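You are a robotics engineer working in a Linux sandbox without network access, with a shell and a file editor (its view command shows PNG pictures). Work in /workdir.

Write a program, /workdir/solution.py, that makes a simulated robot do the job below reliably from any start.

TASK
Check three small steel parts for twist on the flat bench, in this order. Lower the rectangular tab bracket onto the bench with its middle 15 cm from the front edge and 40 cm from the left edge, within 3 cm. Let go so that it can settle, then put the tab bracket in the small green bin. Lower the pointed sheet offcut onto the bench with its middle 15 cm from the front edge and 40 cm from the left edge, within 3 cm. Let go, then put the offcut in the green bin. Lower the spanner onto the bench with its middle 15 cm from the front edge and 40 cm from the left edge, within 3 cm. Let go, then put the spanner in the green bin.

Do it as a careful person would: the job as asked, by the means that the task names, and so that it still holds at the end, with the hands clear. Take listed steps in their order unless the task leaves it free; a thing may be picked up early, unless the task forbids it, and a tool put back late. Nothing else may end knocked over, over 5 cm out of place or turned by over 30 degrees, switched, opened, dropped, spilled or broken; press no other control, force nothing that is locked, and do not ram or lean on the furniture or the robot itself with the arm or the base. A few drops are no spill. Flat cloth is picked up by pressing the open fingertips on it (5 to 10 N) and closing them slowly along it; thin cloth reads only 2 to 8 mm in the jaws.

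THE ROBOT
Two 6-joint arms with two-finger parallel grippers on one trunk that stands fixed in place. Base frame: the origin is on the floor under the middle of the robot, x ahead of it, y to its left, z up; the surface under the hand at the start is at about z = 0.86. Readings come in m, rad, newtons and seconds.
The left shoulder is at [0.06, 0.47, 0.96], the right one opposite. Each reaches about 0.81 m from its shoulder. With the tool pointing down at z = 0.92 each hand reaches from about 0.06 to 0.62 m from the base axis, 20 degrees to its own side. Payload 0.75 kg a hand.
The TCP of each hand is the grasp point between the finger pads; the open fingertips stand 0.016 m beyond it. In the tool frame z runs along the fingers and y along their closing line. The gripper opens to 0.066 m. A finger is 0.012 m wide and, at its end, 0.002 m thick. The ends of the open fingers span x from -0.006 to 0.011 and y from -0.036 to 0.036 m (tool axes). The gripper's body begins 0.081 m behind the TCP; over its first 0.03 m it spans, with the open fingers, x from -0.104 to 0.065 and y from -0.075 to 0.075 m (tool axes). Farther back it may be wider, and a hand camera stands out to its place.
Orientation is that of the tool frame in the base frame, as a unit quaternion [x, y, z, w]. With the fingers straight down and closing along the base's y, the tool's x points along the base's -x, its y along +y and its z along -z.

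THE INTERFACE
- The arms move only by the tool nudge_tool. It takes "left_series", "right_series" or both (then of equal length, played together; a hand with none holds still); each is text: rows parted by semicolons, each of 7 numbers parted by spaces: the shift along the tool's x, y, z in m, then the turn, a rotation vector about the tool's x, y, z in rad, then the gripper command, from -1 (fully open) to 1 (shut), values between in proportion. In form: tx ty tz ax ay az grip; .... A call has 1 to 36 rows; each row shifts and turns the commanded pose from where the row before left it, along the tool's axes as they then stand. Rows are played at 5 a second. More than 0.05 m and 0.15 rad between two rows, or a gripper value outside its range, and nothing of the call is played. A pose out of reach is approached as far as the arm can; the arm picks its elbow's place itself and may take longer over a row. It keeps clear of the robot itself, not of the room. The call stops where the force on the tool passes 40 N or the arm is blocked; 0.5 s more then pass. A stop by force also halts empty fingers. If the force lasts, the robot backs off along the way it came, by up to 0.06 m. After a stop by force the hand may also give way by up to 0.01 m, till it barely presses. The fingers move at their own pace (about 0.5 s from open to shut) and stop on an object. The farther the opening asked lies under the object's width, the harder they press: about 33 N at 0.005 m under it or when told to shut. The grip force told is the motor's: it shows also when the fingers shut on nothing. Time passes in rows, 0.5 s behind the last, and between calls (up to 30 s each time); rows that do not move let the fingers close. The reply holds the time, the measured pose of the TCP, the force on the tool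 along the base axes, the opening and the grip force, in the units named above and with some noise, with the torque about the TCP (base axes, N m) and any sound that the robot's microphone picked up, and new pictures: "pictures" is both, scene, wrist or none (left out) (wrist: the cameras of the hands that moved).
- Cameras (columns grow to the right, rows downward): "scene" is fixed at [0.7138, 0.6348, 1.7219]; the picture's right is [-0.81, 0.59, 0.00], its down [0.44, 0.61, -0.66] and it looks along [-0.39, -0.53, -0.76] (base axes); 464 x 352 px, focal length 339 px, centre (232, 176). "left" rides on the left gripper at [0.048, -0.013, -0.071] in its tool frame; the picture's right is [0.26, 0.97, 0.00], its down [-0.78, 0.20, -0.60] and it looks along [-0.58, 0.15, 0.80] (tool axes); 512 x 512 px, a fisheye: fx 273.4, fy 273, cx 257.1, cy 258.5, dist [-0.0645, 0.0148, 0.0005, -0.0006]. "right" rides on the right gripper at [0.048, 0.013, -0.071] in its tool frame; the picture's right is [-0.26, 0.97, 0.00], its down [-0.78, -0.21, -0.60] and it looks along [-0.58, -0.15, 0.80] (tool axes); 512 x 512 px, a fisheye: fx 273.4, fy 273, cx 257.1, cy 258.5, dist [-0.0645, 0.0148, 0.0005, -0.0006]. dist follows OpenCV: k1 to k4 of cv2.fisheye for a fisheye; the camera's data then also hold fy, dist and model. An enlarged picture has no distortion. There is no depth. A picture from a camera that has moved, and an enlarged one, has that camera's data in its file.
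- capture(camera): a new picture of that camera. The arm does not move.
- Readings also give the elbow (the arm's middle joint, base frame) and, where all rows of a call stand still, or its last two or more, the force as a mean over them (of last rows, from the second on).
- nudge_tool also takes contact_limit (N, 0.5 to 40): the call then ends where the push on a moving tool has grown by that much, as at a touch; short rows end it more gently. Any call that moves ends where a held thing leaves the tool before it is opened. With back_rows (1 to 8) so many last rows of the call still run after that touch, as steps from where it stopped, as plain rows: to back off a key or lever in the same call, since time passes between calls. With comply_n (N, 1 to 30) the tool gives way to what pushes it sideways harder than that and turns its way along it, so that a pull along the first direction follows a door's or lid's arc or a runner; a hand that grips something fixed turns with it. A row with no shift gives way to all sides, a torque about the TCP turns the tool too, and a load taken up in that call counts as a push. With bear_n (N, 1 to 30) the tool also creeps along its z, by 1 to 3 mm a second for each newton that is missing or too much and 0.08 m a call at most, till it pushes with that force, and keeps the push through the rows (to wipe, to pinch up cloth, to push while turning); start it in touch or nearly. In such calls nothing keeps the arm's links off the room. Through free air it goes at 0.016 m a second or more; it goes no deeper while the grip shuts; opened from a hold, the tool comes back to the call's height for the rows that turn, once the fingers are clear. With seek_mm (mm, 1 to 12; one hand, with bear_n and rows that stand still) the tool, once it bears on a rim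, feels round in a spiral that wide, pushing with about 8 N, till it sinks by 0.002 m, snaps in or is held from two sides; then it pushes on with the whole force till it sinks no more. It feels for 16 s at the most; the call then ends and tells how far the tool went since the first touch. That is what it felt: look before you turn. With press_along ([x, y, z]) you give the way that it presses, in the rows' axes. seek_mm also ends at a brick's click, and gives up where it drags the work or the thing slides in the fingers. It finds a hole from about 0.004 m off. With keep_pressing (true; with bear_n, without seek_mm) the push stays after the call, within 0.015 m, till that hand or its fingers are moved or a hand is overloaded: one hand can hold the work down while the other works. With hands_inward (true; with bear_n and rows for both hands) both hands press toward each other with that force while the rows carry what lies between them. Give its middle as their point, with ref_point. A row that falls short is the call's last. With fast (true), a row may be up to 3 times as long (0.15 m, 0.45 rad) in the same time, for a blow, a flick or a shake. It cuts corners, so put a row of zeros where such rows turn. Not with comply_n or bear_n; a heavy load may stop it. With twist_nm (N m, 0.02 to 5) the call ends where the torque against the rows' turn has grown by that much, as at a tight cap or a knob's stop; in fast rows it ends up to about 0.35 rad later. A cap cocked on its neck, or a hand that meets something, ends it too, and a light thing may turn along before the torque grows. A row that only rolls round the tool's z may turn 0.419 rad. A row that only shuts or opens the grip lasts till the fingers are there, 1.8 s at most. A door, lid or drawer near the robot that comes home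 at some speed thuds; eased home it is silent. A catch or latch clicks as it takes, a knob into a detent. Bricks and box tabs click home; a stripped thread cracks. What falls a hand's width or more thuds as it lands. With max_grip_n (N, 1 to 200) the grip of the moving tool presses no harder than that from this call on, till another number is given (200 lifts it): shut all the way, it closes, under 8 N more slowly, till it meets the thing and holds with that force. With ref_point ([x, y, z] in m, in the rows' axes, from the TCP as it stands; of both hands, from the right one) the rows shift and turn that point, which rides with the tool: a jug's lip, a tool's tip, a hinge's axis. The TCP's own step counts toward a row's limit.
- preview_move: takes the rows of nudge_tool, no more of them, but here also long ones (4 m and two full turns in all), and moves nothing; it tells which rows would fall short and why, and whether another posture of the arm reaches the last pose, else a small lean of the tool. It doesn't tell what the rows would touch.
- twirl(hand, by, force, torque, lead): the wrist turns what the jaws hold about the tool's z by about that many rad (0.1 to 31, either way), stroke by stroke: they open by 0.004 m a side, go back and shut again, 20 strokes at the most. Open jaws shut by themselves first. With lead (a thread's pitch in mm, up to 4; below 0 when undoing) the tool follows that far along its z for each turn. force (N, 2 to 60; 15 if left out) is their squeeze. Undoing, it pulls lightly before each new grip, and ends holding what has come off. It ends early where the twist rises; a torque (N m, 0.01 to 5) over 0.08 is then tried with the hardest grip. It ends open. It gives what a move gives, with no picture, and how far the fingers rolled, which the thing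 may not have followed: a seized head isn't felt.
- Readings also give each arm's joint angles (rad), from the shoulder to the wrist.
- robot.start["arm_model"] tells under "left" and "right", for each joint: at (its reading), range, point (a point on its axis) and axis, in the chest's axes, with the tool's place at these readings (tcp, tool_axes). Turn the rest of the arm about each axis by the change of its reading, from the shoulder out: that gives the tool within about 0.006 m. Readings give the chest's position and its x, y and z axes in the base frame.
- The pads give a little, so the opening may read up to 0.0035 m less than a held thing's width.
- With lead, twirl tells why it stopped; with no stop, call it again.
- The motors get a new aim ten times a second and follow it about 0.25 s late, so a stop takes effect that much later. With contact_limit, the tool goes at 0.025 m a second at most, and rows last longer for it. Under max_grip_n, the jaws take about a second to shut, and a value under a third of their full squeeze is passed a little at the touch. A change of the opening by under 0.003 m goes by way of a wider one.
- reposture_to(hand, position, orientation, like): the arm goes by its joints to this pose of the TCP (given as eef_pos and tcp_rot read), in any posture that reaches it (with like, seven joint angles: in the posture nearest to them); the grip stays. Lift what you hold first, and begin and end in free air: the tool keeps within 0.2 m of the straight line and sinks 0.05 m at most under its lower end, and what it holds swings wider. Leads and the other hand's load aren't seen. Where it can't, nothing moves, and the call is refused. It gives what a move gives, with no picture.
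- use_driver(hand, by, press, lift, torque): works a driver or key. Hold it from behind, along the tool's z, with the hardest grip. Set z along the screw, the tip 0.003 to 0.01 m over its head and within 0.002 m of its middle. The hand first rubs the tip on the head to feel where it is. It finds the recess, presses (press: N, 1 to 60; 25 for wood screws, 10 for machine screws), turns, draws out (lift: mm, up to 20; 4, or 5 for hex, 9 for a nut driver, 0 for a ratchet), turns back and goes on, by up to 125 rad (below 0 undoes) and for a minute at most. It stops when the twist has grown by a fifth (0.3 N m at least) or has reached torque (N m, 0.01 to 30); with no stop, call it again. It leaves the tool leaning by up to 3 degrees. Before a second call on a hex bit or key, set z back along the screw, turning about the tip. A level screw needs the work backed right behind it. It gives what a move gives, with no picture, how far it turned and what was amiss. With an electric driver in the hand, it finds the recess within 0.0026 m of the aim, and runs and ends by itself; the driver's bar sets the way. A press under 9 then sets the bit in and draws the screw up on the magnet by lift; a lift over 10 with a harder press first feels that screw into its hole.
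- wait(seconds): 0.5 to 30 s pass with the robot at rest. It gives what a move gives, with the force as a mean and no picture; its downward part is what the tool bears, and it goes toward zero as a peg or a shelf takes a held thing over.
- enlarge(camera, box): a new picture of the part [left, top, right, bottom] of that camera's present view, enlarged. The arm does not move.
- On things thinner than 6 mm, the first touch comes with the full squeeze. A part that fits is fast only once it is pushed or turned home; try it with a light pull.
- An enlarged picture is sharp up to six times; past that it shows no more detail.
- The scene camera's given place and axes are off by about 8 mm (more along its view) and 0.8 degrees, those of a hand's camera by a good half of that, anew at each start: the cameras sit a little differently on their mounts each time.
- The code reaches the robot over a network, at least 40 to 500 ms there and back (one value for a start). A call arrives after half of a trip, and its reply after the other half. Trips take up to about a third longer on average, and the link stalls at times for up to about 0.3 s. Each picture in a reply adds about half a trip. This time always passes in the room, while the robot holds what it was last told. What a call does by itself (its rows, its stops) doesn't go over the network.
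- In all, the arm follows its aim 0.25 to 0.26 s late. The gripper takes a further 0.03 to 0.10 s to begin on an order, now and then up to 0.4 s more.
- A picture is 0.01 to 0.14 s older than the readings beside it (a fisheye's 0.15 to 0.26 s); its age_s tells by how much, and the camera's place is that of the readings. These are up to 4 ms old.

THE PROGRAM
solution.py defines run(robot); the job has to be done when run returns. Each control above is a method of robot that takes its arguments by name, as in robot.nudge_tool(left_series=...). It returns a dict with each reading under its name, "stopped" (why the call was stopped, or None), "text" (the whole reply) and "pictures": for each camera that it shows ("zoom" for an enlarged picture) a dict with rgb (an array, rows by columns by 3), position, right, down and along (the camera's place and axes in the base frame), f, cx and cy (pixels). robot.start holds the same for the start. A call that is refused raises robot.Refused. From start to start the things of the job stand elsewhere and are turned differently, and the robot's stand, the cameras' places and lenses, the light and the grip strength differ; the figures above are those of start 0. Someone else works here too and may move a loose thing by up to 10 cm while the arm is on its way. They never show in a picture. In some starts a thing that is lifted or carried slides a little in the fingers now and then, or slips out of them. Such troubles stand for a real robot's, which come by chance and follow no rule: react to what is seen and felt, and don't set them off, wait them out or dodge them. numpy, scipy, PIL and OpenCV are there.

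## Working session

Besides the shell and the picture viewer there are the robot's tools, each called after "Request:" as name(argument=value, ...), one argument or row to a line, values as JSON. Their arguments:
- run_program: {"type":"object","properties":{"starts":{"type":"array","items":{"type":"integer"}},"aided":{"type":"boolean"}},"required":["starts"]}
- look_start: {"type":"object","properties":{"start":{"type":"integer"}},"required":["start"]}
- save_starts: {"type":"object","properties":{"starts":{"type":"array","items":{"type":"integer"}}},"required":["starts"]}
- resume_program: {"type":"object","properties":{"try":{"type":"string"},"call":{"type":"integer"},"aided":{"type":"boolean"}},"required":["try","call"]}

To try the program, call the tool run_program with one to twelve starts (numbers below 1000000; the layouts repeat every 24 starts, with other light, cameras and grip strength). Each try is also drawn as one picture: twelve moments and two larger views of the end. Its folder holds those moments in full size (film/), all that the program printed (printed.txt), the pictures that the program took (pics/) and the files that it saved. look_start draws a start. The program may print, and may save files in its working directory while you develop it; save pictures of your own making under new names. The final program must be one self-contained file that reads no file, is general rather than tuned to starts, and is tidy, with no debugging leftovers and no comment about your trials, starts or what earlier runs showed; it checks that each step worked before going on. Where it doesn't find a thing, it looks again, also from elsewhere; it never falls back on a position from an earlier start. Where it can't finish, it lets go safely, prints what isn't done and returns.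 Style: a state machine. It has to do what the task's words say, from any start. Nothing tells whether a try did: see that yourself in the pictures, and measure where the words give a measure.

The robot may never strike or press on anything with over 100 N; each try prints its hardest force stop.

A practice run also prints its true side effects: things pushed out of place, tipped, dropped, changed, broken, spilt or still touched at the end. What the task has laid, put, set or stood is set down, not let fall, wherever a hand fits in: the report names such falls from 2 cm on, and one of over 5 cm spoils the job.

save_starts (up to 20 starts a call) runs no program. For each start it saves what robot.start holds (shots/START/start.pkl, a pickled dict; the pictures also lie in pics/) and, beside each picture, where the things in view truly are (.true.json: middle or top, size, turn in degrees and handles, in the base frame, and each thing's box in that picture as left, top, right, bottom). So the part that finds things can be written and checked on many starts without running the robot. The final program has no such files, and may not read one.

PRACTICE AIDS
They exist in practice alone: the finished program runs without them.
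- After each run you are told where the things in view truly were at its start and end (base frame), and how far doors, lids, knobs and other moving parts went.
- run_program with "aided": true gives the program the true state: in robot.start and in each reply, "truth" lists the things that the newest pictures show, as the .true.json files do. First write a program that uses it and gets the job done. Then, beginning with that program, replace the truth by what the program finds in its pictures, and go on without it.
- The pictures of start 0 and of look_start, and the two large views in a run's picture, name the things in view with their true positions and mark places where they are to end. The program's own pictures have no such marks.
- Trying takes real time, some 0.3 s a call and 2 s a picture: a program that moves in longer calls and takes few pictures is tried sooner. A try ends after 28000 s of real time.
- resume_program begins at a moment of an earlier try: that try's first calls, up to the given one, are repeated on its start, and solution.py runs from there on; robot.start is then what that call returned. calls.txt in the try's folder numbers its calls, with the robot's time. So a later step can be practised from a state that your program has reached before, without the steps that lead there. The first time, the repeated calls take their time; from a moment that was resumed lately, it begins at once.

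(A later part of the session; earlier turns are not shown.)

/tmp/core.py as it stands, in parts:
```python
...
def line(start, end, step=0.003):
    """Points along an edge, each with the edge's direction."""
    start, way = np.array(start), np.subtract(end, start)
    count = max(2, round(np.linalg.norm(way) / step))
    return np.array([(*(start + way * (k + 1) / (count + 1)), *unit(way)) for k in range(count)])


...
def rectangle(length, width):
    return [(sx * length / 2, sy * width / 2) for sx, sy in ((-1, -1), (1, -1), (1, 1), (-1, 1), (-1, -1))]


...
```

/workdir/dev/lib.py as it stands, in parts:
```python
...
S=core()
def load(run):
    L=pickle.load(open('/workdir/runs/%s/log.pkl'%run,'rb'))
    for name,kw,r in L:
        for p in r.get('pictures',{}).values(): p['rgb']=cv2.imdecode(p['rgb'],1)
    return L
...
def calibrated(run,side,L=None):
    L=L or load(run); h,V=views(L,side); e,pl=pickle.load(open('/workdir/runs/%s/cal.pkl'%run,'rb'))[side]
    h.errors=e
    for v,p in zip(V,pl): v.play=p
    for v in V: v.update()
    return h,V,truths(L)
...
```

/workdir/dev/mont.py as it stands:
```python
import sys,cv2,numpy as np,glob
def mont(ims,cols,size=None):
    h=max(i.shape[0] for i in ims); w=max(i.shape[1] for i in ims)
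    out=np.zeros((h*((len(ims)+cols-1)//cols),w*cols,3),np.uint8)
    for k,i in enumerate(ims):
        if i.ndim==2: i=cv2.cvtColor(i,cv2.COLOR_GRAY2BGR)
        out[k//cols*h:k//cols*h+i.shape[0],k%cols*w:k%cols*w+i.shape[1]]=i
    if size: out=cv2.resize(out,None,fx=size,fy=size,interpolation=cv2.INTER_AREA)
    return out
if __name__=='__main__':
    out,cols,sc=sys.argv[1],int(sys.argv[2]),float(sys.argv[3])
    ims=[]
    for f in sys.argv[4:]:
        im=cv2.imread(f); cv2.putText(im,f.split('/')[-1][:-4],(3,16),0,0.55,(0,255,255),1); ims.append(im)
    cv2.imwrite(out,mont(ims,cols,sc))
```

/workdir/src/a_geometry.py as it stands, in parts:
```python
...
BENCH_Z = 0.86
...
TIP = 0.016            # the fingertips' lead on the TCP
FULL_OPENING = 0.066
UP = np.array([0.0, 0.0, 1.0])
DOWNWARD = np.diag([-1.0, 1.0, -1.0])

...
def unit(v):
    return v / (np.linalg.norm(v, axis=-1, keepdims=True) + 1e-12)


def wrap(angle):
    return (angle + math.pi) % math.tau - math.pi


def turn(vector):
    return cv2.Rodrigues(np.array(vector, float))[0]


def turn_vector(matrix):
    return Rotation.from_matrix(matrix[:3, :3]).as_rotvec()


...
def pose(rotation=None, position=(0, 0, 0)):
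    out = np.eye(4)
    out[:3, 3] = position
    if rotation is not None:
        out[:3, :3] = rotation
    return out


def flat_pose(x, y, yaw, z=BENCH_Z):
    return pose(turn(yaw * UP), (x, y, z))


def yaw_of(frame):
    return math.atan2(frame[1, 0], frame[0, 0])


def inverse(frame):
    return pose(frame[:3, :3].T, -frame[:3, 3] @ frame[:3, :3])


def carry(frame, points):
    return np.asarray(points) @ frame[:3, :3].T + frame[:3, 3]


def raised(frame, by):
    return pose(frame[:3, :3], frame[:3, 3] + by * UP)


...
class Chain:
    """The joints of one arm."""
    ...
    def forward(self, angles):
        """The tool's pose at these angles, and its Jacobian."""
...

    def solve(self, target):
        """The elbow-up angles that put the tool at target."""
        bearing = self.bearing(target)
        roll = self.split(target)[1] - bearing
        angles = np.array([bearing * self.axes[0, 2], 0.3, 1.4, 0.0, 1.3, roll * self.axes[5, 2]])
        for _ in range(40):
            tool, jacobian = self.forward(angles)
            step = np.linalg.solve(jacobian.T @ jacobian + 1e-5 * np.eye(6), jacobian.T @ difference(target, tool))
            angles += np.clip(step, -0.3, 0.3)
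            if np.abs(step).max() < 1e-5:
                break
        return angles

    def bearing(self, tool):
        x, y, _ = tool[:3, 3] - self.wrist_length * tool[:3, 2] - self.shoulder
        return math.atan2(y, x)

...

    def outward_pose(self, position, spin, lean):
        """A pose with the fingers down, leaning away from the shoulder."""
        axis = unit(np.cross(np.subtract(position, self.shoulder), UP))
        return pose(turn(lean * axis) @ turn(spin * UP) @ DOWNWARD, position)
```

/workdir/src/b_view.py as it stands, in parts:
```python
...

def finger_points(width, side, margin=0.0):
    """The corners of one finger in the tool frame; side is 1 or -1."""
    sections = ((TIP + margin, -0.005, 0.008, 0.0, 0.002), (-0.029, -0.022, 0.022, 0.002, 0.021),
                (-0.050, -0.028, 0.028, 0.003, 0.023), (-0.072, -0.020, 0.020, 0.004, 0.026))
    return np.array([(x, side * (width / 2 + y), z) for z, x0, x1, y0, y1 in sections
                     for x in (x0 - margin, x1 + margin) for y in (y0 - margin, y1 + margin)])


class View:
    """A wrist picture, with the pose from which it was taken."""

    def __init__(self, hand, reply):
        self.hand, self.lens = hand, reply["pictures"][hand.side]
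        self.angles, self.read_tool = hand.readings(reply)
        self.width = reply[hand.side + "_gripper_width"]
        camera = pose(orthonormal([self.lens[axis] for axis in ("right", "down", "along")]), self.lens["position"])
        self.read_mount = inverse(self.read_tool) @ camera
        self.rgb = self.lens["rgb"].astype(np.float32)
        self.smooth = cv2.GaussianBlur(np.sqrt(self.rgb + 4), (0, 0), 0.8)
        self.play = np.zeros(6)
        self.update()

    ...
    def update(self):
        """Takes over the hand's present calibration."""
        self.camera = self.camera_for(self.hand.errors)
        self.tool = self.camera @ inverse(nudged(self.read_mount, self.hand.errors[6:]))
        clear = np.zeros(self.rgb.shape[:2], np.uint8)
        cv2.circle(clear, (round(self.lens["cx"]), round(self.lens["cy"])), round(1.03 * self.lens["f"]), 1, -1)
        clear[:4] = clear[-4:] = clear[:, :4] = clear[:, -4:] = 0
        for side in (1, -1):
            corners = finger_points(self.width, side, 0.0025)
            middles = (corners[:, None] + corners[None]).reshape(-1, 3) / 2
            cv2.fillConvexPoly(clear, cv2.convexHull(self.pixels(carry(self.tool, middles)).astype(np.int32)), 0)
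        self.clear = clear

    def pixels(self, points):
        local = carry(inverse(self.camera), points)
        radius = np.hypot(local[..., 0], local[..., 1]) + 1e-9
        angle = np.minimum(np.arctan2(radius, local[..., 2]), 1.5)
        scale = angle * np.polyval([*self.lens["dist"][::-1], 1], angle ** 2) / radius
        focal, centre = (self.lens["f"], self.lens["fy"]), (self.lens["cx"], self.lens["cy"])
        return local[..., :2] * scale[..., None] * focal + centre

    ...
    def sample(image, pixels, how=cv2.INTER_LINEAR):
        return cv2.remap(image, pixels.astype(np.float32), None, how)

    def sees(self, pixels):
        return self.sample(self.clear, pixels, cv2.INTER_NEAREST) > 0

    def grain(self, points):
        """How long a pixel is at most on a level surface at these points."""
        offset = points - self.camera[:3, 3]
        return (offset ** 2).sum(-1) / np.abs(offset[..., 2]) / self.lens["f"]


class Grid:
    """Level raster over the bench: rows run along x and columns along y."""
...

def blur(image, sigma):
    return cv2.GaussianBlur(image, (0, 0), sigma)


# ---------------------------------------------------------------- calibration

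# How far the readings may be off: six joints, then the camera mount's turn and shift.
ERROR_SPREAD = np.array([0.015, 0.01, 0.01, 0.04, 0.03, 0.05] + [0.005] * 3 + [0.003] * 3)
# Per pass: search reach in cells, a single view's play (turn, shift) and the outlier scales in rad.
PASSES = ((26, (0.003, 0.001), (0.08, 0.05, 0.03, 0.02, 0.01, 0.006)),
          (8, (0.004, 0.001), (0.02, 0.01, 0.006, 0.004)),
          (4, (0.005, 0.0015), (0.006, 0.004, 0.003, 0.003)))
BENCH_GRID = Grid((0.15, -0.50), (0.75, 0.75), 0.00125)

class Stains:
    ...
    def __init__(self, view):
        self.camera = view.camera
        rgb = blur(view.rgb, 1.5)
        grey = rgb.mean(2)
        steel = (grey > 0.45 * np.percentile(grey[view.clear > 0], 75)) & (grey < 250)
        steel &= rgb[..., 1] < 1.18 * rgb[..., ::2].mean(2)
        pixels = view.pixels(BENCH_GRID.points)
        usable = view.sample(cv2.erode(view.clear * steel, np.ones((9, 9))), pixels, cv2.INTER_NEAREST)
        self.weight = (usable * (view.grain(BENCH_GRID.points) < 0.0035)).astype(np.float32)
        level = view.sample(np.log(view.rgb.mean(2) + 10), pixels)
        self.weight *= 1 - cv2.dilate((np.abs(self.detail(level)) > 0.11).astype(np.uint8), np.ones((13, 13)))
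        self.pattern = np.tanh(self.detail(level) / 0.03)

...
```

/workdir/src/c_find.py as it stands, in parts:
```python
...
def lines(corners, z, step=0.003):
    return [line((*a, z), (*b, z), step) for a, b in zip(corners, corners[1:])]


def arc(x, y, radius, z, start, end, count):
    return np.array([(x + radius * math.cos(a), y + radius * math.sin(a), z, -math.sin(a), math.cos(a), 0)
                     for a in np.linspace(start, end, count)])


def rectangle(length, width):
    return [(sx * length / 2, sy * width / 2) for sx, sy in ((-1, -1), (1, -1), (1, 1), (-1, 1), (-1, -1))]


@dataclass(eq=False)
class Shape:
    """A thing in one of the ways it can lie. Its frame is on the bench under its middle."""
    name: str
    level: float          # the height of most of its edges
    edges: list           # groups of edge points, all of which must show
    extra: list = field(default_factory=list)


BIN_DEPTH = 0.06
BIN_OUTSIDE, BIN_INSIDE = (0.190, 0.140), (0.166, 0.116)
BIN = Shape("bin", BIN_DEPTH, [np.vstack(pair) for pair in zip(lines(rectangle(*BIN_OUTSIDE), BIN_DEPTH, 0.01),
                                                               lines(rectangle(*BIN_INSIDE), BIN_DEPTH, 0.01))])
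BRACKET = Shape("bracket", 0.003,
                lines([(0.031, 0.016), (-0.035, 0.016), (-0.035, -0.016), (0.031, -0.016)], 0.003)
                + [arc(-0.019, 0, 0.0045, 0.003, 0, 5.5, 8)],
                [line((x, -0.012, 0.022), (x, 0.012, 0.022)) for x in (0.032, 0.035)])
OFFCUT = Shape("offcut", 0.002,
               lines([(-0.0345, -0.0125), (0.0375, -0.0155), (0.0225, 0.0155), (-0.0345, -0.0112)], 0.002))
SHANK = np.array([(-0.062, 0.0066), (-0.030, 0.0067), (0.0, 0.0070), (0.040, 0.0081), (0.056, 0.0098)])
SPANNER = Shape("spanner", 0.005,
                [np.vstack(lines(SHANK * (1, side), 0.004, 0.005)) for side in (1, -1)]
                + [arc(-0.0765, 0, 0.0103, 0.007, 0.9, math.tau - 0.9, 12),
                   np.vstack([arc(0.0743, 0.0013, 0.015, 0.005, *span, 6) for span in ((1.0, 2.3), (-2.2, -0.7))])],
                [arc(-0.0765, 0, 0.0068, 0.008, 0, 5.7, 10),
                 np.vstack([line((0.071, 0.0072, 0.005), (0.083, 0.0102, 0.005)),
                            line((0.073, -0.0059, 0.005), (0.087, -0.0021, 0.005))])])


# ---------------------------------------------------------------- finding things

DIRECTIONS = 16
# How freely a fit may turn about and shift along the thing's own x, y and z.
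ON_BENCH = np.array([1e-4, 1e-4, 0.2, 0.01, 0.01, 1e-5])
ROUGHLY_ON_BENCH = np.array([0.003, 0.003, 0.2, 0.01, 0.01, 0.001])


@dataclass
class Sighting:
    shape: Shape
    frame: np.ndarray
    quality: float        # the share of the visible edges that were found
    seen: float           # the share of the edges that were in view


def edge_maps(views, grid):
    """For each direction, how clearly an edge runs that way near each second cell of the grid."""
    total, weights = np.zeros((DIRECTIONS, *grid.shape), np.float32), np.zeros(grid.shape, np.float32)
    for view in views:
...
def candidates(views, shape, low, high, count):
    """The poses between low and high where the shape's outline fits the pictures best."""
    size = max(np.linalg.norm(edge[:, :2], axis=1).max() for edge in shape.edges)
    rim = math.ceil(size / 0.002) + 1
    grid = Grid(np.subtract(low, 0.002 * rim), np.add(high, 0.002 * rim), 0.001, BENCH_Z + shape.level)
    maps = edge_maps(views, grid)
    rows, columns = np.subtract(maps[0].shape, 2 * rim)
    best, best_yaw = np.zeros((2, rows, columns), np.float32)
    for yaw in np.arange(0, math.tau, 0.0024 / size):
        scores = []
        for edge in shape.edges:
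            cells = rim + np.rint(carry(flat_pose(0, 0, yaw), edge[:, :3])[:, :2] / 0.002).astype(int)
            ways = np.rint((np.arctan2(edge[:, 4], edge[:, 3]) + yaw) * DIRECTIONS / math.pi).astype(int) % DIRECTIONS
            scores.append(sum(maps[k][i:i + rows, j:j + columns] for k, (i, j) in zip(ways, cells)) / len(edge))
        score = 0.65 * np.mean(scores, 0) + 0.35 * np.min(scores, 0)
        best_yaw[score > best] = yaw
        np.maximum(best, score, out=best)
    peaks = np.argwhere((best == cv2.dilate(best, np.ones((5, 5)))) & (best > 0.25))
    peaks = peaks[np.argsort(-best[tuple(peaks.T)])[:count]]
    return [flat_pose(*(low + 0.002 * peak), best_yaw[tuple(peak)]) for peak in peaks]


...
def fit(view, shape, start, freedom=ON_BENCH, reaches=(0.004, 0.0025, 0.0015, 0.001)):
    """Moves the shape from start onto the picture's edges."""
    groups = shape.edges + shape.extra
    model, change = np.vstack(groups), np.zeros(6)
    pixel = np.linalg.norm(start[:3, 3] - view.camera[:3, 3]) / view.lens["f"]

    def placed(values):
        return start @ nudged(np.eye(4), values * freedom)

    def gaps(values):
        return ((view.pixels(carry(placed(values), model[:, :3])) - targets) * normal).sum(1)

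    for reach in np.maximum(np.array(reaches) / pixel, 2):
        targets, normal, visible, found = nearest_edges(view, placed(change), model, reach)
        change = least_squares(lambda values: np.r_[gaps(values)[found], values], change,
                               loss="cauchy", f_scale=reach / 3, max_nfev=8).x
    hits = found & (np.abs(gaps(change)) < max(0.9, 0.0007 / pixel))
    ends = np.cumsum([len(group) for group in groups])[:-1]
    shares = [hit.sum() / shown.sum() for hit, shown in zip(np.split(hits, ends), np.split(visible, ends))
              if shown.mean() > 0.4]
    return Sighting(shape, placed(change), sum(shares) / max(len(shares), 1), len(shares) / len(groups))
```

```bash
cd /workdir/dev; python - <<'E'
import numpy as np,cv2
from mont import mont
ims=[]
for s in (12,13,14):
    a=np.load('../runs/008_start%d/lag.npy'%s)
    for half in (a[:32],a[32:]):
        c=np.cumsum(half[:,0])
        for j in range(6):
            im=np.full((170,200,3),255,np.uint8)
            for y in (-20,-10,0,10,20): cv2.line(im,(0,int(70-y*2.8)),(200,int(70-y*2.8)),(0,0,0) if y==0 else (210,210,210))
            P=np.c_[100+c*2800,70-half[:,1+j]*2800].astype(np.int32)
            cv2.polylines(im,[P[:24]],False,(0,0,255),1,cv2.LINE_AA); cv2.polylines(im,[P[23:]],False,(255,0,0),1,cv2.LINE_AA)
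            cv2.putText(im,'s%d j%d'%(s,j+1),(3,12),0,.4,(0,100,0)); cv2.rectangle(im,(0,0),(199,169),(0,0,0)); ims.append(im)
cv2.imwrite('../view/a.png',mont(ims,6))
E
```

```text
(no output)
```

View /workdir/view/a.png

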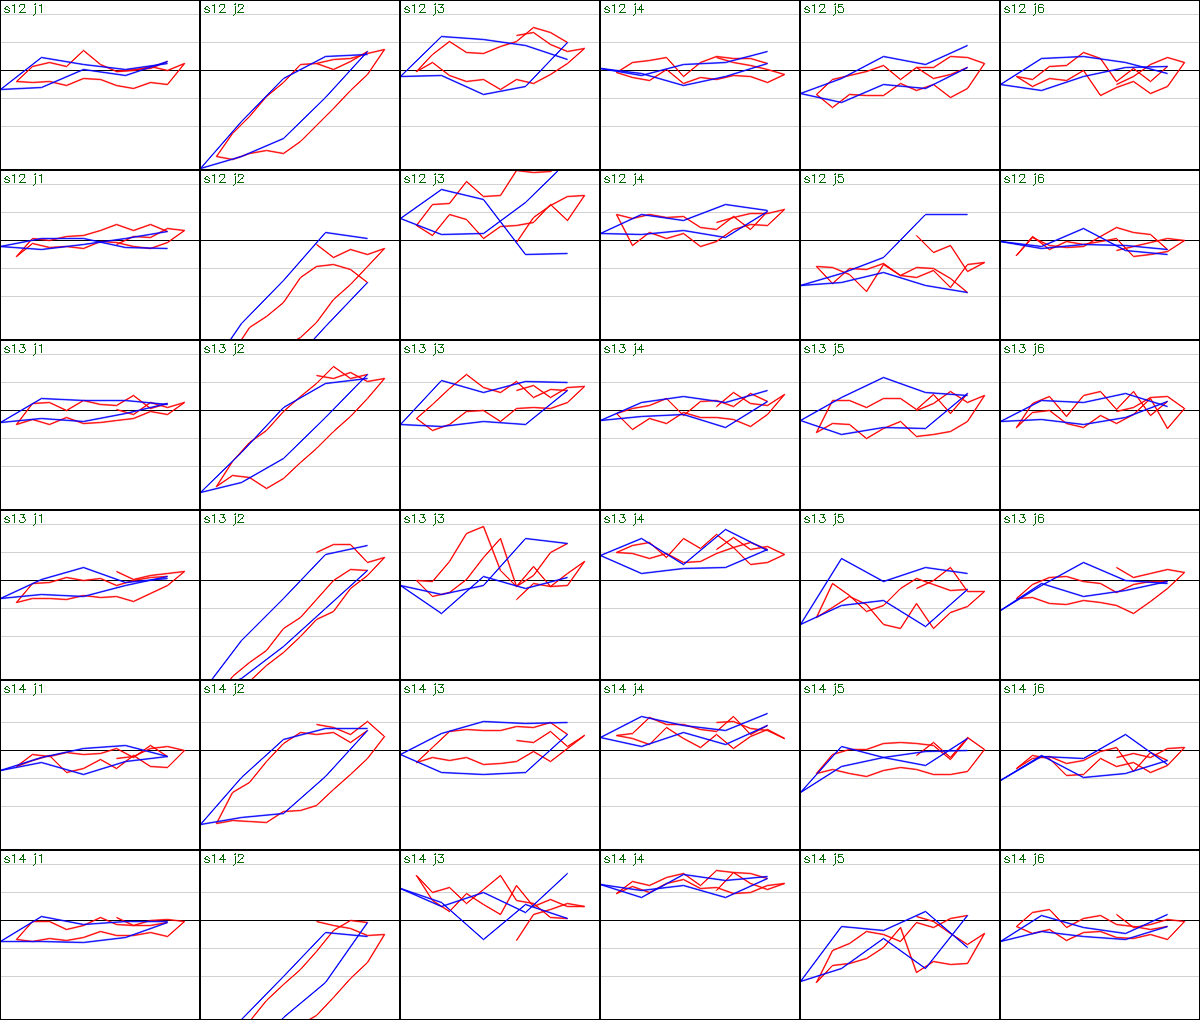

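```bash
cd /workdir; python - <<'E'
s=open('src/a_geometry.py').read()
s=s.replace('''def carry(frame, points):
    return np.asarray(points) @ frame[:3, :3].T + frame[:3, 3]
''','''def carry(frame, points):
    """The points as a frame places them; a stack of frames gives a stack of point sets."""
    if frame.ndim == 2:
        return np.asarray(points) @ frame[:3, :3].T + frame[:3, 3]
    return points @ np.swapaxes(frame[:, :3, :3], 1, 2) + frame[:, None, :3, 3]
''')
s=s.replace('''    return pose(frame[:3, :3], frame[:3, 3] + by * UP)
''','''    return pose(position=by * UP) @ frame
''')
s=s.replace('''    def solve(self, target):
        """The elbow-up angles that put the tool at target."""
        bearing = self.bearing(target)
        roll = self.split(target)[1] - bearing
        angles = np.array([bearing * self.axes[0, 2], 0.3, 1.4, 0.0, 1.3, roll * self.axes[5, 2]])
        for _ in range(40):''','''    def solve(self, target, angles):
        """The angles near the given ones that put the tool at target."""
        for _ in range(40):''').replace("angles += np.clip(step, -0.3, 0.3)","angles = angles + np.clip(step, -0.3, 0.3)")
a=s.index("    def bearing(self, tool):"); b=s.index("    def outward_pose")
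s=s[:a]+'''    def bearing(self, tools):
        wrist = tools[..., :3, 3] - self.wrist_length * tools[..., :3, 2] - self.shoulder
        return np.arctan2(wrist[..., 1], wrist[..., 0])

    def roll(self, tools):
        """About how far the last joint is turned; 0 has the camera on the shoulder's side."""
        return wrap(np.arctan2(-tools[..., 1, 0], -tools[..., 0, 0]) - self.bearing(tools))

    def split(self, tool):
        """The tool's lean (a rotation vector) and its spin, counted on the wrist's way round."""
        across = np.cross(-UP, tool[:3, 2])
        lean = unit(across) * math.atan2(np.linalg.norm(across), -tool[2, 2])
        bearing = self.bearing(tool)
        return lean, bearing + wrap(yaw_of(turn(-lean) @ tool[:3, :3] @ DOWNWARD) - bearing)

    def within_reach(self, tools):
        """Leans each tool about its fingertips by as much as the arm's length asks; returns these angles too."""
        tips, length = tools[:, :3, 3] + TIP * tools[:, :3, 2], self.wrist_length + TIP
        out = tips - self.shoulder
        distance = np.linalg.norm(out, axis=1)
        allowed = np.arccos(np.clip((distance ** 2 + length ** 2 - STRETCH ** 2) / (2 * length * distance), -1, 0.9))
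        extra = np.maximum(np.arccos(np.clip((unit(out) * tools[:, :3, 2]).sum(1), -1, 1)) - allowed, 0)
        leaning = Rotation.from_rotvec(unit(np.cross(tools[:, :3, 2], out)) * extra[:, None]).as_matrix()
        tools = tools.copy()
        tools[:, :3, :3] = leaning @ tools[:, :3, :3]
        tools[:, :3, 3] = tips - TIP * tools[:, :3, 2]
        return tools, extra

'''+s[b:]
s=s.replace("FULL_OPENING = 0.066\n","FULL_OPENING = 0.066\nSTRETCH = 0.594        # from shoulder to wrist, with the elbow still a little bent\n")
open('src/a_geometry.py','w').write(s)

s=open('src/b_view.py').read()
a=s.index("        clear = np.zeros(self.rgb.shape[:2], np.uint8)"); b=s.index("    def pixels(self, points):")
s=s[:a]+'''        self.clear, near_fingers = np.zeros((2, *self.grey.shape), np.uint8)
        centre = round(self.lens["cx"]), round(self.lens["cy"])
        cv2.circle(self.clear, centre, round(1.03 * self.lens["f"]), 1, -1)
        self.clear[:4] = self.clear[-4:] = self.clear[:, :4] = self.clear[:, -4:] = 0
        for side in (1, -1):
            corners = finger_corners(self.width, side, 0.004).reshape(-1, 3)
            middles = (corners[:, None] + corners[None]).reshape(-1, 3) / 2
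            cv2.fillConvexPoly(near_fingers, cv2.convexHull(self.pixels(carry(self.tool, middles)).astype(np.int32)), 1)
        dark = near_fingers * (self.grey < np.clip(0.5 * np.median(self.grey[self.clear > near_fingers]), 55, 80))
        dark = cv2.morphologyEx(dark, cv2.MORPH_OPEN, np.ones((5, 5)))
        self.clear[cv2.dilate(cv2.morphologyEx(dark, cv2.MORPH_CLOSE, np.ones((9, 9))), np.ones((7, 7))) > 0] = 0

'''+s[b:]
s=s.replace("        self.smooth = cv2.GaussianBlur(np.sqrt(self.rgb + 4), (0, 0), 0.8)\n","        self.grey = blur(self.rgb.mean(2), 1.5)\n        self.smooth = blur(np.sqrt(self.rgb + 4), 0.8)\n")
a=s.index("def finger_points"); b=s.index("class View:")
s=s[:a]+'''def blur(image, sigma):
    return cv2.GaussianBlur(image, (0, 0), sigma)


def finger_corners(width, side, margin=0.0):
    """Four corners for each cross-section of one finger, in the tool frame; side is 1 or -1."""
    sections = ((TIP + margin, -0.005, 0.008, 0.0, 0.002), (-0.029, -0.020, 0.022, 0.002, 0.020),
                (-0.050, -0.027, 0.028, 0.003, 0.023), (-0.072, -0.020, 0.020, 0.004, 0.026))
    return np.array([[(x, side * (width / 2 + y), z) for x in (x0 - margin, x1 + margin)
                      for y in (y0 - margin, y1 + margin)] for z, x0, x1, y0, y1 in sections])


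'''+s[b:]
s=s.replace('''def blur(image, sigma):
    return cv2.GaussianBlur(image, (0, 0), sigma)


# ---------------------------------------------------------------- calibration''','''# ---------------------------------------------------------------- calibration''')
s=s.replace('''        rgb = blur(view.rgb, 1.5)
        grey = rgb.mean(2)
''','''        rgb, grey = blur(view.rgb, 1.5), view.grey
''')
s=s.replace("ERROR_SPREAD = np.array([0.015,","ERROR_SPREAD = np.array([0.015,")
open('src/b_view.py','w').write(s)

s=open('src/c_find.py').read()
a=s.index("@dataclass(eq=False)\nclass Shape"); b=s.index("# ---------------------------------------------------------------- finding things")
s=s[:a]+'''@dataclass
class Grip:
    point: tuple          # where the middle of the fingertips goes; at height 0 they touch the ground
    closing: float        # the direction in which they close
    width: float
    cost: float = 0.0


@dataclass(eq=False)
class Shape:
    """A thing in one of the ways it can lie. Its frame is on the ground under its middle."""
    name: str
    level: float          # the height of most of its edges
    needs: float          # the least quality of a sighting that is believed
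    edges: list           # groups of edge points that the search goes by
    details: list         # more such groups, for the fit
    blocks: list          # the room it takes: x from, x to, y from, y to, top
    grips: list

    def __post_init__(self):
        self.points = np.vstack(self.edges + self.details)[:, :3]
        self.outline = np.vstack([self.points[::2], self.points[1::2] * (1, 1, 0)])
        self.radius = np.linalg.norm(self.points[:, :2], axis=1).max()


BIN_TOP, BIN_FLOOR = 0.06, 0.005
BIN_OUTSIDE, BIN_INSIDE = np.array([0.095, 0.070]), np.array([0.083, 0.058])
BIN = Shape(
    "bin", BIN_TOP, 0.75,
    [np.vstack(pair) for pair in zip(*(lines(rectangle(*half), BIN_TOP, 0.01) for half in (BIN_OUTSIDE, BIN_INSIDE)))],
    [],
    [(-0.095, -0.083, -0.07, 0.07, BIN_TOP), (0.083, 0.095, -0.07, 0.07, BIN_TOP),
     (-0.095, 0.095, -0.07, -0.058, BIN_TOP), (-0.095, 0.095, 0.058, 0.07, BIN_TOP)],
    [])
BRACKET = Shape(
    "bracket", 0.003, 0.7,
    lines([(0.031, 0.016), (-0.035, 0.016), (-0.035, -0.016), (0.031, -0.016)], 0.003)
    + [arc(-0.019, 0, 0.0045, 0.003, 0, 5.5, 8)],
    [np.vstack([line((x, -0.012, 0.022), (x, 0.012, 0.022)) for x in (0.032, 0.035)])],
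    [(-0.035, 0.035, -0.016, 0.016, 0.003), (0.032, 0.035, -0.016, 0.016, 0.022)],
    [Grip((0.006, 0, 0), math.pi / 2, 0.032), Grip((0.0335, 0, 0.008), 0, 0.003, 0.3)])
OFFCUT = Shape(
    "offcut", 0.002, 0.75,
    lines([(-0.0345, -0.0125), (0.0375, -0.0155), (0.0225, 0.0155), (-0.0345, -0.0112)], 0.002),
    [],
    [(-0.0375, 0.0, -0.015, 0.005, 0.002), (0.0, 0.0375, -0.0155, 0.0155, 0.002),
     (-0.0375, -0.035, -0.016, -0.008, 0.012)],
    [Grip((0.0, -0.005, 0), math.radians(101), 0.022, 0.3), Grip((-0.036, -0.012, 0.005), 0, 0.002)])
SHANK = np.array([(-0.062, 0.0066), (-0.030, 0.0067), (0.0, 0.0070), (0.040, 0.0081), (0.056, 0.0098)])
SPANNER = Shape(
    "spanner", 0.005, 0.48,
    [np.vstack(lines(SHANK * (1, side), 0.004, 0.005)) for side in (1, -1)]
    + [arc(-0.0765, 0, 0.0103, 0.007, 0.9, math.tau - 0.9, 12),
       np.vstack([arc(0.0743, 0.0013, 0.015, 0.005, *span, 6) for span in ((1.0, 2.3), (-2.2, -0.7))])],
    [arc(-0.0765, 0, 0.0068, 0.008, 0, 5.7, 10),
     np.vstack([line((0.071, 0.0072, 0.005), (0.083, 0.0102, 0.005)),
                line((0.073, -0.0059, 0.005), (0.087, -0.0021, 0.005))])],
    [(-0.087, -0.066, -0.0105, 0.0105, 0.009), (-0.066, 0.06, -0.008, 0.008, 0.006),
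     (0.06, 0.087, -0.015, 0.016, 0.007)],
    [Grip((x, 0, 0), math.pi / 2, 0.014, cost) for x, cost in ((0.004, 0.0), (-0.011, 0.4), (0.019, 0.4))])
SHAPES = {"bracket": [BRACKET], "offcut": [OFFCUT], "spanner": [SPANNER], "bin": [BIN]}
PARTS = ("bracket", "offcut", "spanner")


'''+s[b:]
s=s.replace('''def rectangle(length, width):
    return [(sx * length / 2, sy * width / 2) for''','''def rectangle(half_length, half_width):
    return [(sx * half_length, sy * half_width) for''')
s=s.replace("    size = max(np.linalg.norm(edge[:, :2], axis=1).max() for edge in shape.edges)\n    rim = math.ceil(size / 0.002) + 1","    rim = math.ceil(shape.radius / 0.002) + 1").replace("0.0024 / size","0.0024 / shape.radius").replace("shape.extra","shape.details")
s=s.replace('''    seen: float           # the share of the edges that were in view
''','''    seen: float           # the share of the edges that were in view

    @property
    def place(self):
        return self.frame[:2, 3]
''')
s=s.replace('''ROUGHLY_ON_BENCH = np.array([0.003, 0.003, 0.2, 0.01, 0.01, 0.001])
''','''ROUGHLY_ON_BENCH = np.array([0.003, 0.003, 0.2, 0.01, 0.01, 0.001])
''')
s+='''
def inside(bin_frame, points):
    return np.all(np.abs(carry(inverse(bin_frame), points)[..., :2]) < BIN_INSIDE + 0.003, axis=-1)


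def green_share(view, bin_frame):
    pixels = view.pixels(carry(bin_frame, Grid(-BIN_OUTSIDE, BIN_OUTSIDE, 0.01, BIN_TOP).points))
    rgb = view.sample(view.rgb, pixels)[view.sees(pixels)]
    return np.count_nonzero(rgb[:, 1] > 1.1 * rgb[:, ::2].mean(1)) / max(len(rgb), 1)


def search(views, name, low, high, bin_frame=None):
    """The best sighting of the named thing with its middle between low and high, or None."""
    best, best_merit = None, 0.0
    for shape in SHAPES[name]:
        for frame in candidates(views, shape, np.array(low), np.array(high), 6):
            near = [view for view in views if view.grain(frame[:3, 3]) < 0.0022]
            if shape is BIN:
                fits = [fit(view, BIN, frame, ROUGHLY_ON_BENCH) for view in near if green_share(view, frame) > 0.5]
            else:
                floor = BIN_FLOOR if bin_frame is not None and inside(bin_frame, frame[:3, 3]) else 0.0
                fits = [fit(view, shape, raised(frame, floor)) for view in near]
            fits = sorted((one for one in fits if one.seen > 0.6), key=lambda one: -one.quality * one.seen ** 0.3)
            if fits and fits[0].quality >= shape.needs:
                merit = fits[0].quality * fits[0].seen ** 0.3 - shape.needs / 2 + 0.1 * sum(f.quality for f in fits[1:3])
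                if merit > best_merit:
                    best, best_merit = fits[0], merit
    return best


def find_corner(views):
    """The bench's front left corner, with x toward the back, or None."""
    grid = Grid((0.1, -0.15), (0.7, 0.9), 0.002)
    steps, count = np.zeros((2, *grid.shape), np.float32), np.zeros(grid.shape, np.float32)
    for view in views:
        pixels = view.pixels(grid.points)
        shown = cv2.erode((view.sees(pixels) & (view.grain(grid.points) < 0.004)).astype(np.uint8), np.ones((5, 5)))
        level = blur(np.log(view.sample(view.grey, pixels) + 10), 1.0)
        steps += shown * np.clip(np.gradient(level), -0.12, 0.12)
        count += shown
    steps /= count + 0.5

    def strongest(step, frames, along):
        cells = (carry(np.array(frames), along)[..., :2] - grid.low) / grid.step
        scores = View.sample(step, cells[..., ::-1]).mean(1)
        return frames[scores.argmax()], scores.max()

    front, front_score = strongest(
        steps[0], [flat_pose(x, 0.25, yaw) for x in np.arange(0.15, 0.5, 0.002) for yaw in np.arange(-0.1, 0.1, 0.005)],
        np.linspace((0, -0.25, 0), (0, 0.25, 0), 50))
    corner, left_score = strongest(-steps[1], [front @ flat_pose(0, y, 0, 0) for y in np.arange(0.15, 0.6, 0.002)],
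                                   np.linspace((0.01, 0, 0), (0.19, 0, 0), 30))
    return corner if min(front_score, left_score) > 0.025 else None

'''
open('src/c_find.py','w').write(s)
E
cat > src/d_hand.py <<'E'

# ---------------------------------------------------------------- the hand

# How far a joint's command must turn back before friction lets the joint follow.
DEAD_BAND = np.array([0.003, 0.028, 0.008, 0.002, 0.003, 0.003])
BAND_BELOW = np.array([0.0015, 0.024, 0.004, 0.001, 0.0015, 0.0015])


class Stopped(Exception):
    """The robot ended a move early."""


class Hand:
    """One arm with its gripper and camera. Poses given and returned are true ones, not readings."""

    def __init__(self, robot, side):
        self.robot, self.side, self.reply = robot, side, robot.start
        self.chain = Chain(robot.start, side)
        self.errors, self.calibrated = np.zeros(12), False
        self.opening = FULL_OPENING
        self.slack = BAND_BELOW.copy()
        self.aim = self.angles

    def readings(self, reply):
        rotation = Rotation.from_quat(reply[self.side + "_tcp_rot"]).as_matrix()
        angles = np.array(reply[self.side + "_joint angles"])[self.chain.moving]
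        return angles, pose(rotation, reply[self.side + "_eef_pos"])

    def true_pose(self, angles, read, errors):
        return self.chain.forward(angles + errors[:6])[0] @ inverse(self.chain.forward(angles)[0]) @ read

    @property
    def angles(self):
        return self.readings(self.reply)[0]

    @property
    def tool(self):
        return self.true_pose(*self.readings(self.reply), self.errors)

    @property
    def width(self):
        return self.reply[self.side + "_gripper_width"]

    def between(self, start, end, step):
        """Poses along the straight line to end, with the wrist kept off its stops."""
        start, end = (np.r_[np.hstack(self.chain.split(p)), p[:3, 3]] for p in (start, end))
        way = end - start
        count = math.ceil(max(np.linalg.norm(way[4:]) / step, np.linalg.norm(way[:4]) / (3.3 * step), 1))
        return [pose(turn(s[:3]) @ turn(s[3] * UP) @ DOWNWARD, s[4:]) for s in np.linspace(start, end, count + 1)[1:]]

    def play(self, aims, picture=False):
        """Commands these joint angles, one row each."""
        grip = np.clip(1 - 2 * self.opening / FULL_OPENING, -1, 1)
        aims = aims + aims[-1:] * (2 if picture else 0)
        poses = [self.chain.forward(aim)[0] for aim in [self.aim] + aims]
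        rows = []
        for row in (inverse(a) @ b for a, b in zip(poses, poses[1:])):
            parts = math.ceil(max(np.linalg.norm(row[:3, 3]) / 0.048, np.linalg.norm(turn_vector(row)) / 0.145, 1))
            rows += [" ".join(f"{v:.6f}" for v in (*row[:3, 3] / parts, *turn_vector(row) / parts, grip))] * parts
        for first in range(0, len(rows), 36):
            shown = "wrist" if picture and first + 36 >= len(rows) else "none"
            self.reply = self.robot.nudge_tool(**{self.side + "_series": "; ".join(rows[first:first + 36])},
                                               pictures=shown)
            if self.reply["stopped"]:
                self.aim = self.angles + self.slack - BAND_BELOW
                raise Stopped(self.reply["stopped"])
        self.aim = aims[-1]

    def move(self, *targets, step=0.03, picture=False):
        """Goes from where the tool truly is through the targets, leading each joint by its dead band."""
        way = [self.tool]
        for target in targets:
            way += self.between(way[-1], target, step)
        start = angles = self.chain.solve(way[0], self.angles + self.errors[:6])
        lead, aims, before = np.zeros(6), [], self.angles
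        for target in self.chain.within_reach(np.array(way[1:]))[0]:
            following = self.chain.solve(target, angles)
            change, angles = following - angles, following
            lead = np.where(change > 0.001, DEAD_BAND - self.slack, np.where(change < -0.001, -self.slack, lead))
            aims.append(self.aim + angles - start + lead)
        taken_up = aims[-1] - self.aim
        self.play(aims, picture)
        self.slack = np.clip(self.slack + taken_up - (self.angles - before), 0, DEAD_BAND)

    def lower(self, target):
        """Goes down to target, ever more slowly; returns True if it was borne up before it got there."""
        held_up = 0.0
        for _ in range(25):
            height = self.tool[2, 3] - target[2, 3]
            if height < 0.0008:
                break
            step = min(height, 0.003 if held_up else max(0.003, min(0.015, (height - 0.01) * 0.7)))
            self.move(raised(target, height - step), step=0.008)
            progress = height - (self.tool[2, 3] - target[2, 3])
            held_up = held_up + step - progress if progress < 0.4 * step else 0.0
            if held_up > 0.004 and step < 0.0031:
                return True
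        return False

    def set_fingers(self, opening, picture=False):
        self.opening = min(opening, FULL_OPENING)
        self.play([self.aim] * 3, picture)

    def look(self):
        if self.side not in (self.reply.get("pictures") or ()):
            self.play([self.aim], picture=True)
        return View(self, self.reply)

E
cat > src/e_plan.py <<'E'

# ---------------------------------------------------------------- planning

ROLL_LIMIT = 2.7
LEANS = np.radians([0, 7, -7, 13, -13, 18, -18, 22, -22, 26, -26])
RELEASE_GAP = 0.007
BODY = np.vstack([edge[:, :3] for corners, z in (
    (rectangle(0.023, 0.075), -0.072), (rectangle(0.034, 0.075), -0.094),
    (np.add(rectangle(0.011, 0.026), (0.054, 0)), -0.067), (np.add(rectangle(0.024, 0.026), (-0.084, 0)), -0.09))
    for edge in lines(corners, z, 0.014)] + [[(x, y, -0.072) for x, y in rectangle(0.023, 0.075)]])


def gripper_points(opening):
    """Points on the outside of the fingers and of the gripper's body, in the tool frame."""
    fingers = [np.linspace(a, b, 6, endpoint=False) for side in (1, -1)
               for corners in [finger_corners(opening, side)] for a, b in zip(corners, corners[1:])]
    return np.vstack([np.reshape(fingers, (-1, 3)), BODY])


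def gaps_to(things, points, flat=False):
    """Each point's distance to the nearest of the things; below 0 it is inside one."""
    gaps = np.full(points.shape[:-1], 1.0)
    for thing in things:
        x, y, z = np.moveaxis(carry(inverse(thing.frame), points), -1, 0)
        for x0, x1, y0, y1, top in thing.shape.blocks:
            beside = np.maximum(np.maximum(x0 - x, x - x1), np.maximum(y0 - y, y - y1))
            gaps = np.minimum(gaps, beside if flat else np.maximum(beside, z - top))
    return gaps


def crowding(gap, wanted):
    return (np.maximum(wanted - gap, 0) / wanted) ** 2


@dataclass
class Hold:
    grip: Grip
    tool: np.ndarray      # the tool's pose in the part's frame
    opening: float        # of the fingers, on the way to the part
    cost: float


@dataclass
class Plan:
    hand: Hand
    hold: Hold
    goal: np.ndarray      # the part's pose once it is set down
    cost: float
    purpose: str = ""


def holds_of(shape):
    for grip, half_turn, lean in itertools.product(shape.grips, (0, math.pi), LEANS):
        rotation = turn((grip.closing - math.pi / 2 + half_turn) * UP) @ DOWNWARD @ turn((0, lean, 0))
        tips = pose(rotation, grip.point + 0.0065 * abs(math.sin(lean)) * UP)
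        yield Hold(grip, tips @ pose(position=(-0.0015, 0, -TIP)), grip.width + 0.02, grip.cost + 2 * lean ** 2)


def strain(hand, tools, free_lean):
    """The cost of these tool poses to the arm; endless if the wrist can't roll so far or the tool must lean on."""
    roll, extra = np.abs(hand.chain.roll(tools)), hand.chain.within_reach(tools)[1]
    return np.where((roll > ROLL_LIMIT) | (extra > free_lean), np.inf, 0.3 * (roll / ROLL_LIMIT) ** 4 + 20 * extra ** 2)


def ways_to_pick(hand, part, others, corner):
    """The holds in which the hand can take the part where it lies, with what each costs."""
    ways = []
    for hold in holds_of(part.shape):
        tool = part.frame @ hold.tool
        effort, options = hold.cost + strain(hand, tool[None], 0.02)[0], []
        for gap, narrowness in ((0.022, 0.0), (0.015, 0.08), (0.010, 0.2), (0.006, 0.5)) if effort < np.inf else ():
            points = carry(tool, gripper_points(hold.grip.width + gap))
            cost = effort + narrowness + crowding(gaps_to(others, points).min(), 0.006)
            if hold.grip.point[2] == 0:
                cost += min(0.3 * crowding(carry(inverse(corner), points[points[:, 2] < BENCH_Z + 0.012])[:, 0].min(
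                    initial=1), 0.004), 1.0)
            options.append(Hold(hold.grip, hold.tool, hold.grip.width + gap, cost))
        ways += sorted(options, key=lambda option: option.cost)[:1]
    return ways


def best_plan(hand, shape, holds, goals, goal_costs, bin_seen, others):
    """The cheapest pairing of a hold with a goal pose, or None."""
    best = None
    for hold in sorted(holds, key=lambda one: one.cost):
        tools = goals @ hold.tool
        costs = hold.cost + goal_costs + strain(hand, tools, 0.17)
        keep = np.flatnonzero(costs < (best.cost if best else np.inf))
        if not len(keep):
            continue
        gripper, part = gripper_points(hold.grip.width + RELEASE_GAP), carry(inverse(hold.tool), shape.outline)
        tools, costs = tools[keep], costs[keep]
        down = hand.chain.within_reach(tools)[0]
        dip = goals[keep, 2, 3] - carry(down, part)[..., 2].min(1)
        down[:, 2, 3] += dip
        costs += 60 * dip + np.minimum(crowding(gaps_to(others, carry(down, gripper)).min(1), 0.006), 0.8)
        wall_gap = gaps_to([bin_seen], carry(down, gripper)).min(1)
        for height in (0.02, 0.04):
            above = hand.chain.within_reach(raised(down, height))[0]
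            wall_gap = np.minimum(wall_gap, gaps_to([bin_seen], carry(above, gripper)).min(1))
        costs += 2 * crowding(wall_gap, 0.009)
        if best is None or costs.min() < best.cost:
            best = Plan(hand, hold, goals[keep[costs.argmin()]], costs.min())
    return best


def overlap(shape, goals, things):
    """The cost of laying the shape on or right beside the things, at each goal."""
    nearness = np.clip((0.008 - gaps_to(things, carry(goals, shape.outline), flat=True)) / 0.012, 0, 1)
    return (nearness * (1 + shape.outline[:, 2] / 0.006)).mean(1) * 2 + 0.3 * nearness.max(1)


def bench_goals(shape, frames, costs, things):
    """Goal poses on the bench at these places, in all directions, and what they cost."""
    turns = np.array([flat_pose(0, 0, yaw, 0) for yaw in np.radians(np.arange(0, 360, 15))])
    goals = (np.array(frames)[:, None] @ turns).reshape(-1, 4, 4)
    gaps = gaps_to(things, carry(goals, shape.outline), flat=True).min(1)
    return goals, np.repeat(costs, len(turns)) + 1.5 * crowding(gaps, 0.025) + 10 * (gaps < 0.003)


def bin_goals(shape, bin_frame, things):
    """Goal poses on the bin's floor, and what they cost."""
    long, goals, costs = shape.radius > BIN_INSIDE[1], [], []
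    for yaw in np.radians(np.arange(0, 360, 1 if long else 15)):
        points = carry(flat_pose(0, 0, yaw), shape.outline)[:, :2]
        middle, room = (points.max(0) + points.min(0)) / 2, BIN_INSIDE - np.ptp(points, axis=0) / 2
        for shift in [(0, 0)] if long else itertools.product(np.linspace(-0.8, 0.8, 7), np.linspace(-0.75, 0.75, 5)):
            gap = (room * (1 - np.abs(shift))).min()
            if gap > 0.002:
                goals.append(bin_frame @ flat_pose(*(room * shift - middle), yaw, BIN_FLOOR))
                costs.append(-400 * gap if long else 2 * crowding(gap, 0.012))
    goals = np.array(goals)
    return goals, np.subtract(costs, min(costs)) + overlap(shape, goals, things)

E
cd dev; cat > t7.py <<'E'
from lib import *
for s in range(12):
    h,V,T=calibrated('007_start%d'%s,'left'); c=S.find_corner(V); b=T['bench']['centre']; 
    sp=S.carry(c,(.15,-.4,0)); br=S.search(V,'bracket',(.22,-.05),(.6,.64))
    loc=S.carry(S.inverse(c),br.frame[:3,3])[:2]; tl=np.array(T['bracket']['centre'][:2])-[b[0]-.36,b[1]+1.21]
    print(s,'corner err',((c[:2,3]-[b[0]-.36,b[1]+1.21])*1e3).round(1),'yaw %.1f'%np.degrees(S.yaw_of(c)),'bracket rel. corner err',((loc-tl)*1e3).round(1))
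E
python t7.py
```

```text
0 corner err [ 4. -2.] yaw 0.0 bracket rel. corner err [-2.5  1.9]
1 corner err [ 2. -6.] yaw 0.0 bracket rel. corner err [-0.8  0.2]
2 corner err [5.7 3.9] yaw 1.4 bracket rel. corner err [-3.2  2.7]
3 corner err [ 7.5 -6. ] yaw -0.6 bracket rel. corner err [-0.7 -0.6]
4 corner err [4.6 2. ] yaw 0.9 bracket rel. corner err [-1.6  1.7]
5 corner err [10. -4.] yaw 0.0 bracket rel. corner err [-1.1  1.2]
6 corner err [10.1 -4.1] yaw -1.4 bracket rel. corner err [-3.4 -1.2]
7 corner err [ 0. -6.] yaw 0.0 bracket rel. corner err [-0.9 -0.4]
8 corner err [ 3.3 -4. ] yaw -0.9 bracket rel. corner err [0.2 1.9]
9 corner err [-1.6  4. ] yaw 0.6 bracket rel. corner err [-2.   0.8]
10 corner err [ 5.8 -4. ] yaw -0.3 bracket rel. corner err [-3.7  0.1]
11 corner err [-8. -6.] yaw 0.0 bracket rel. corner err [1.1 4.4]
```

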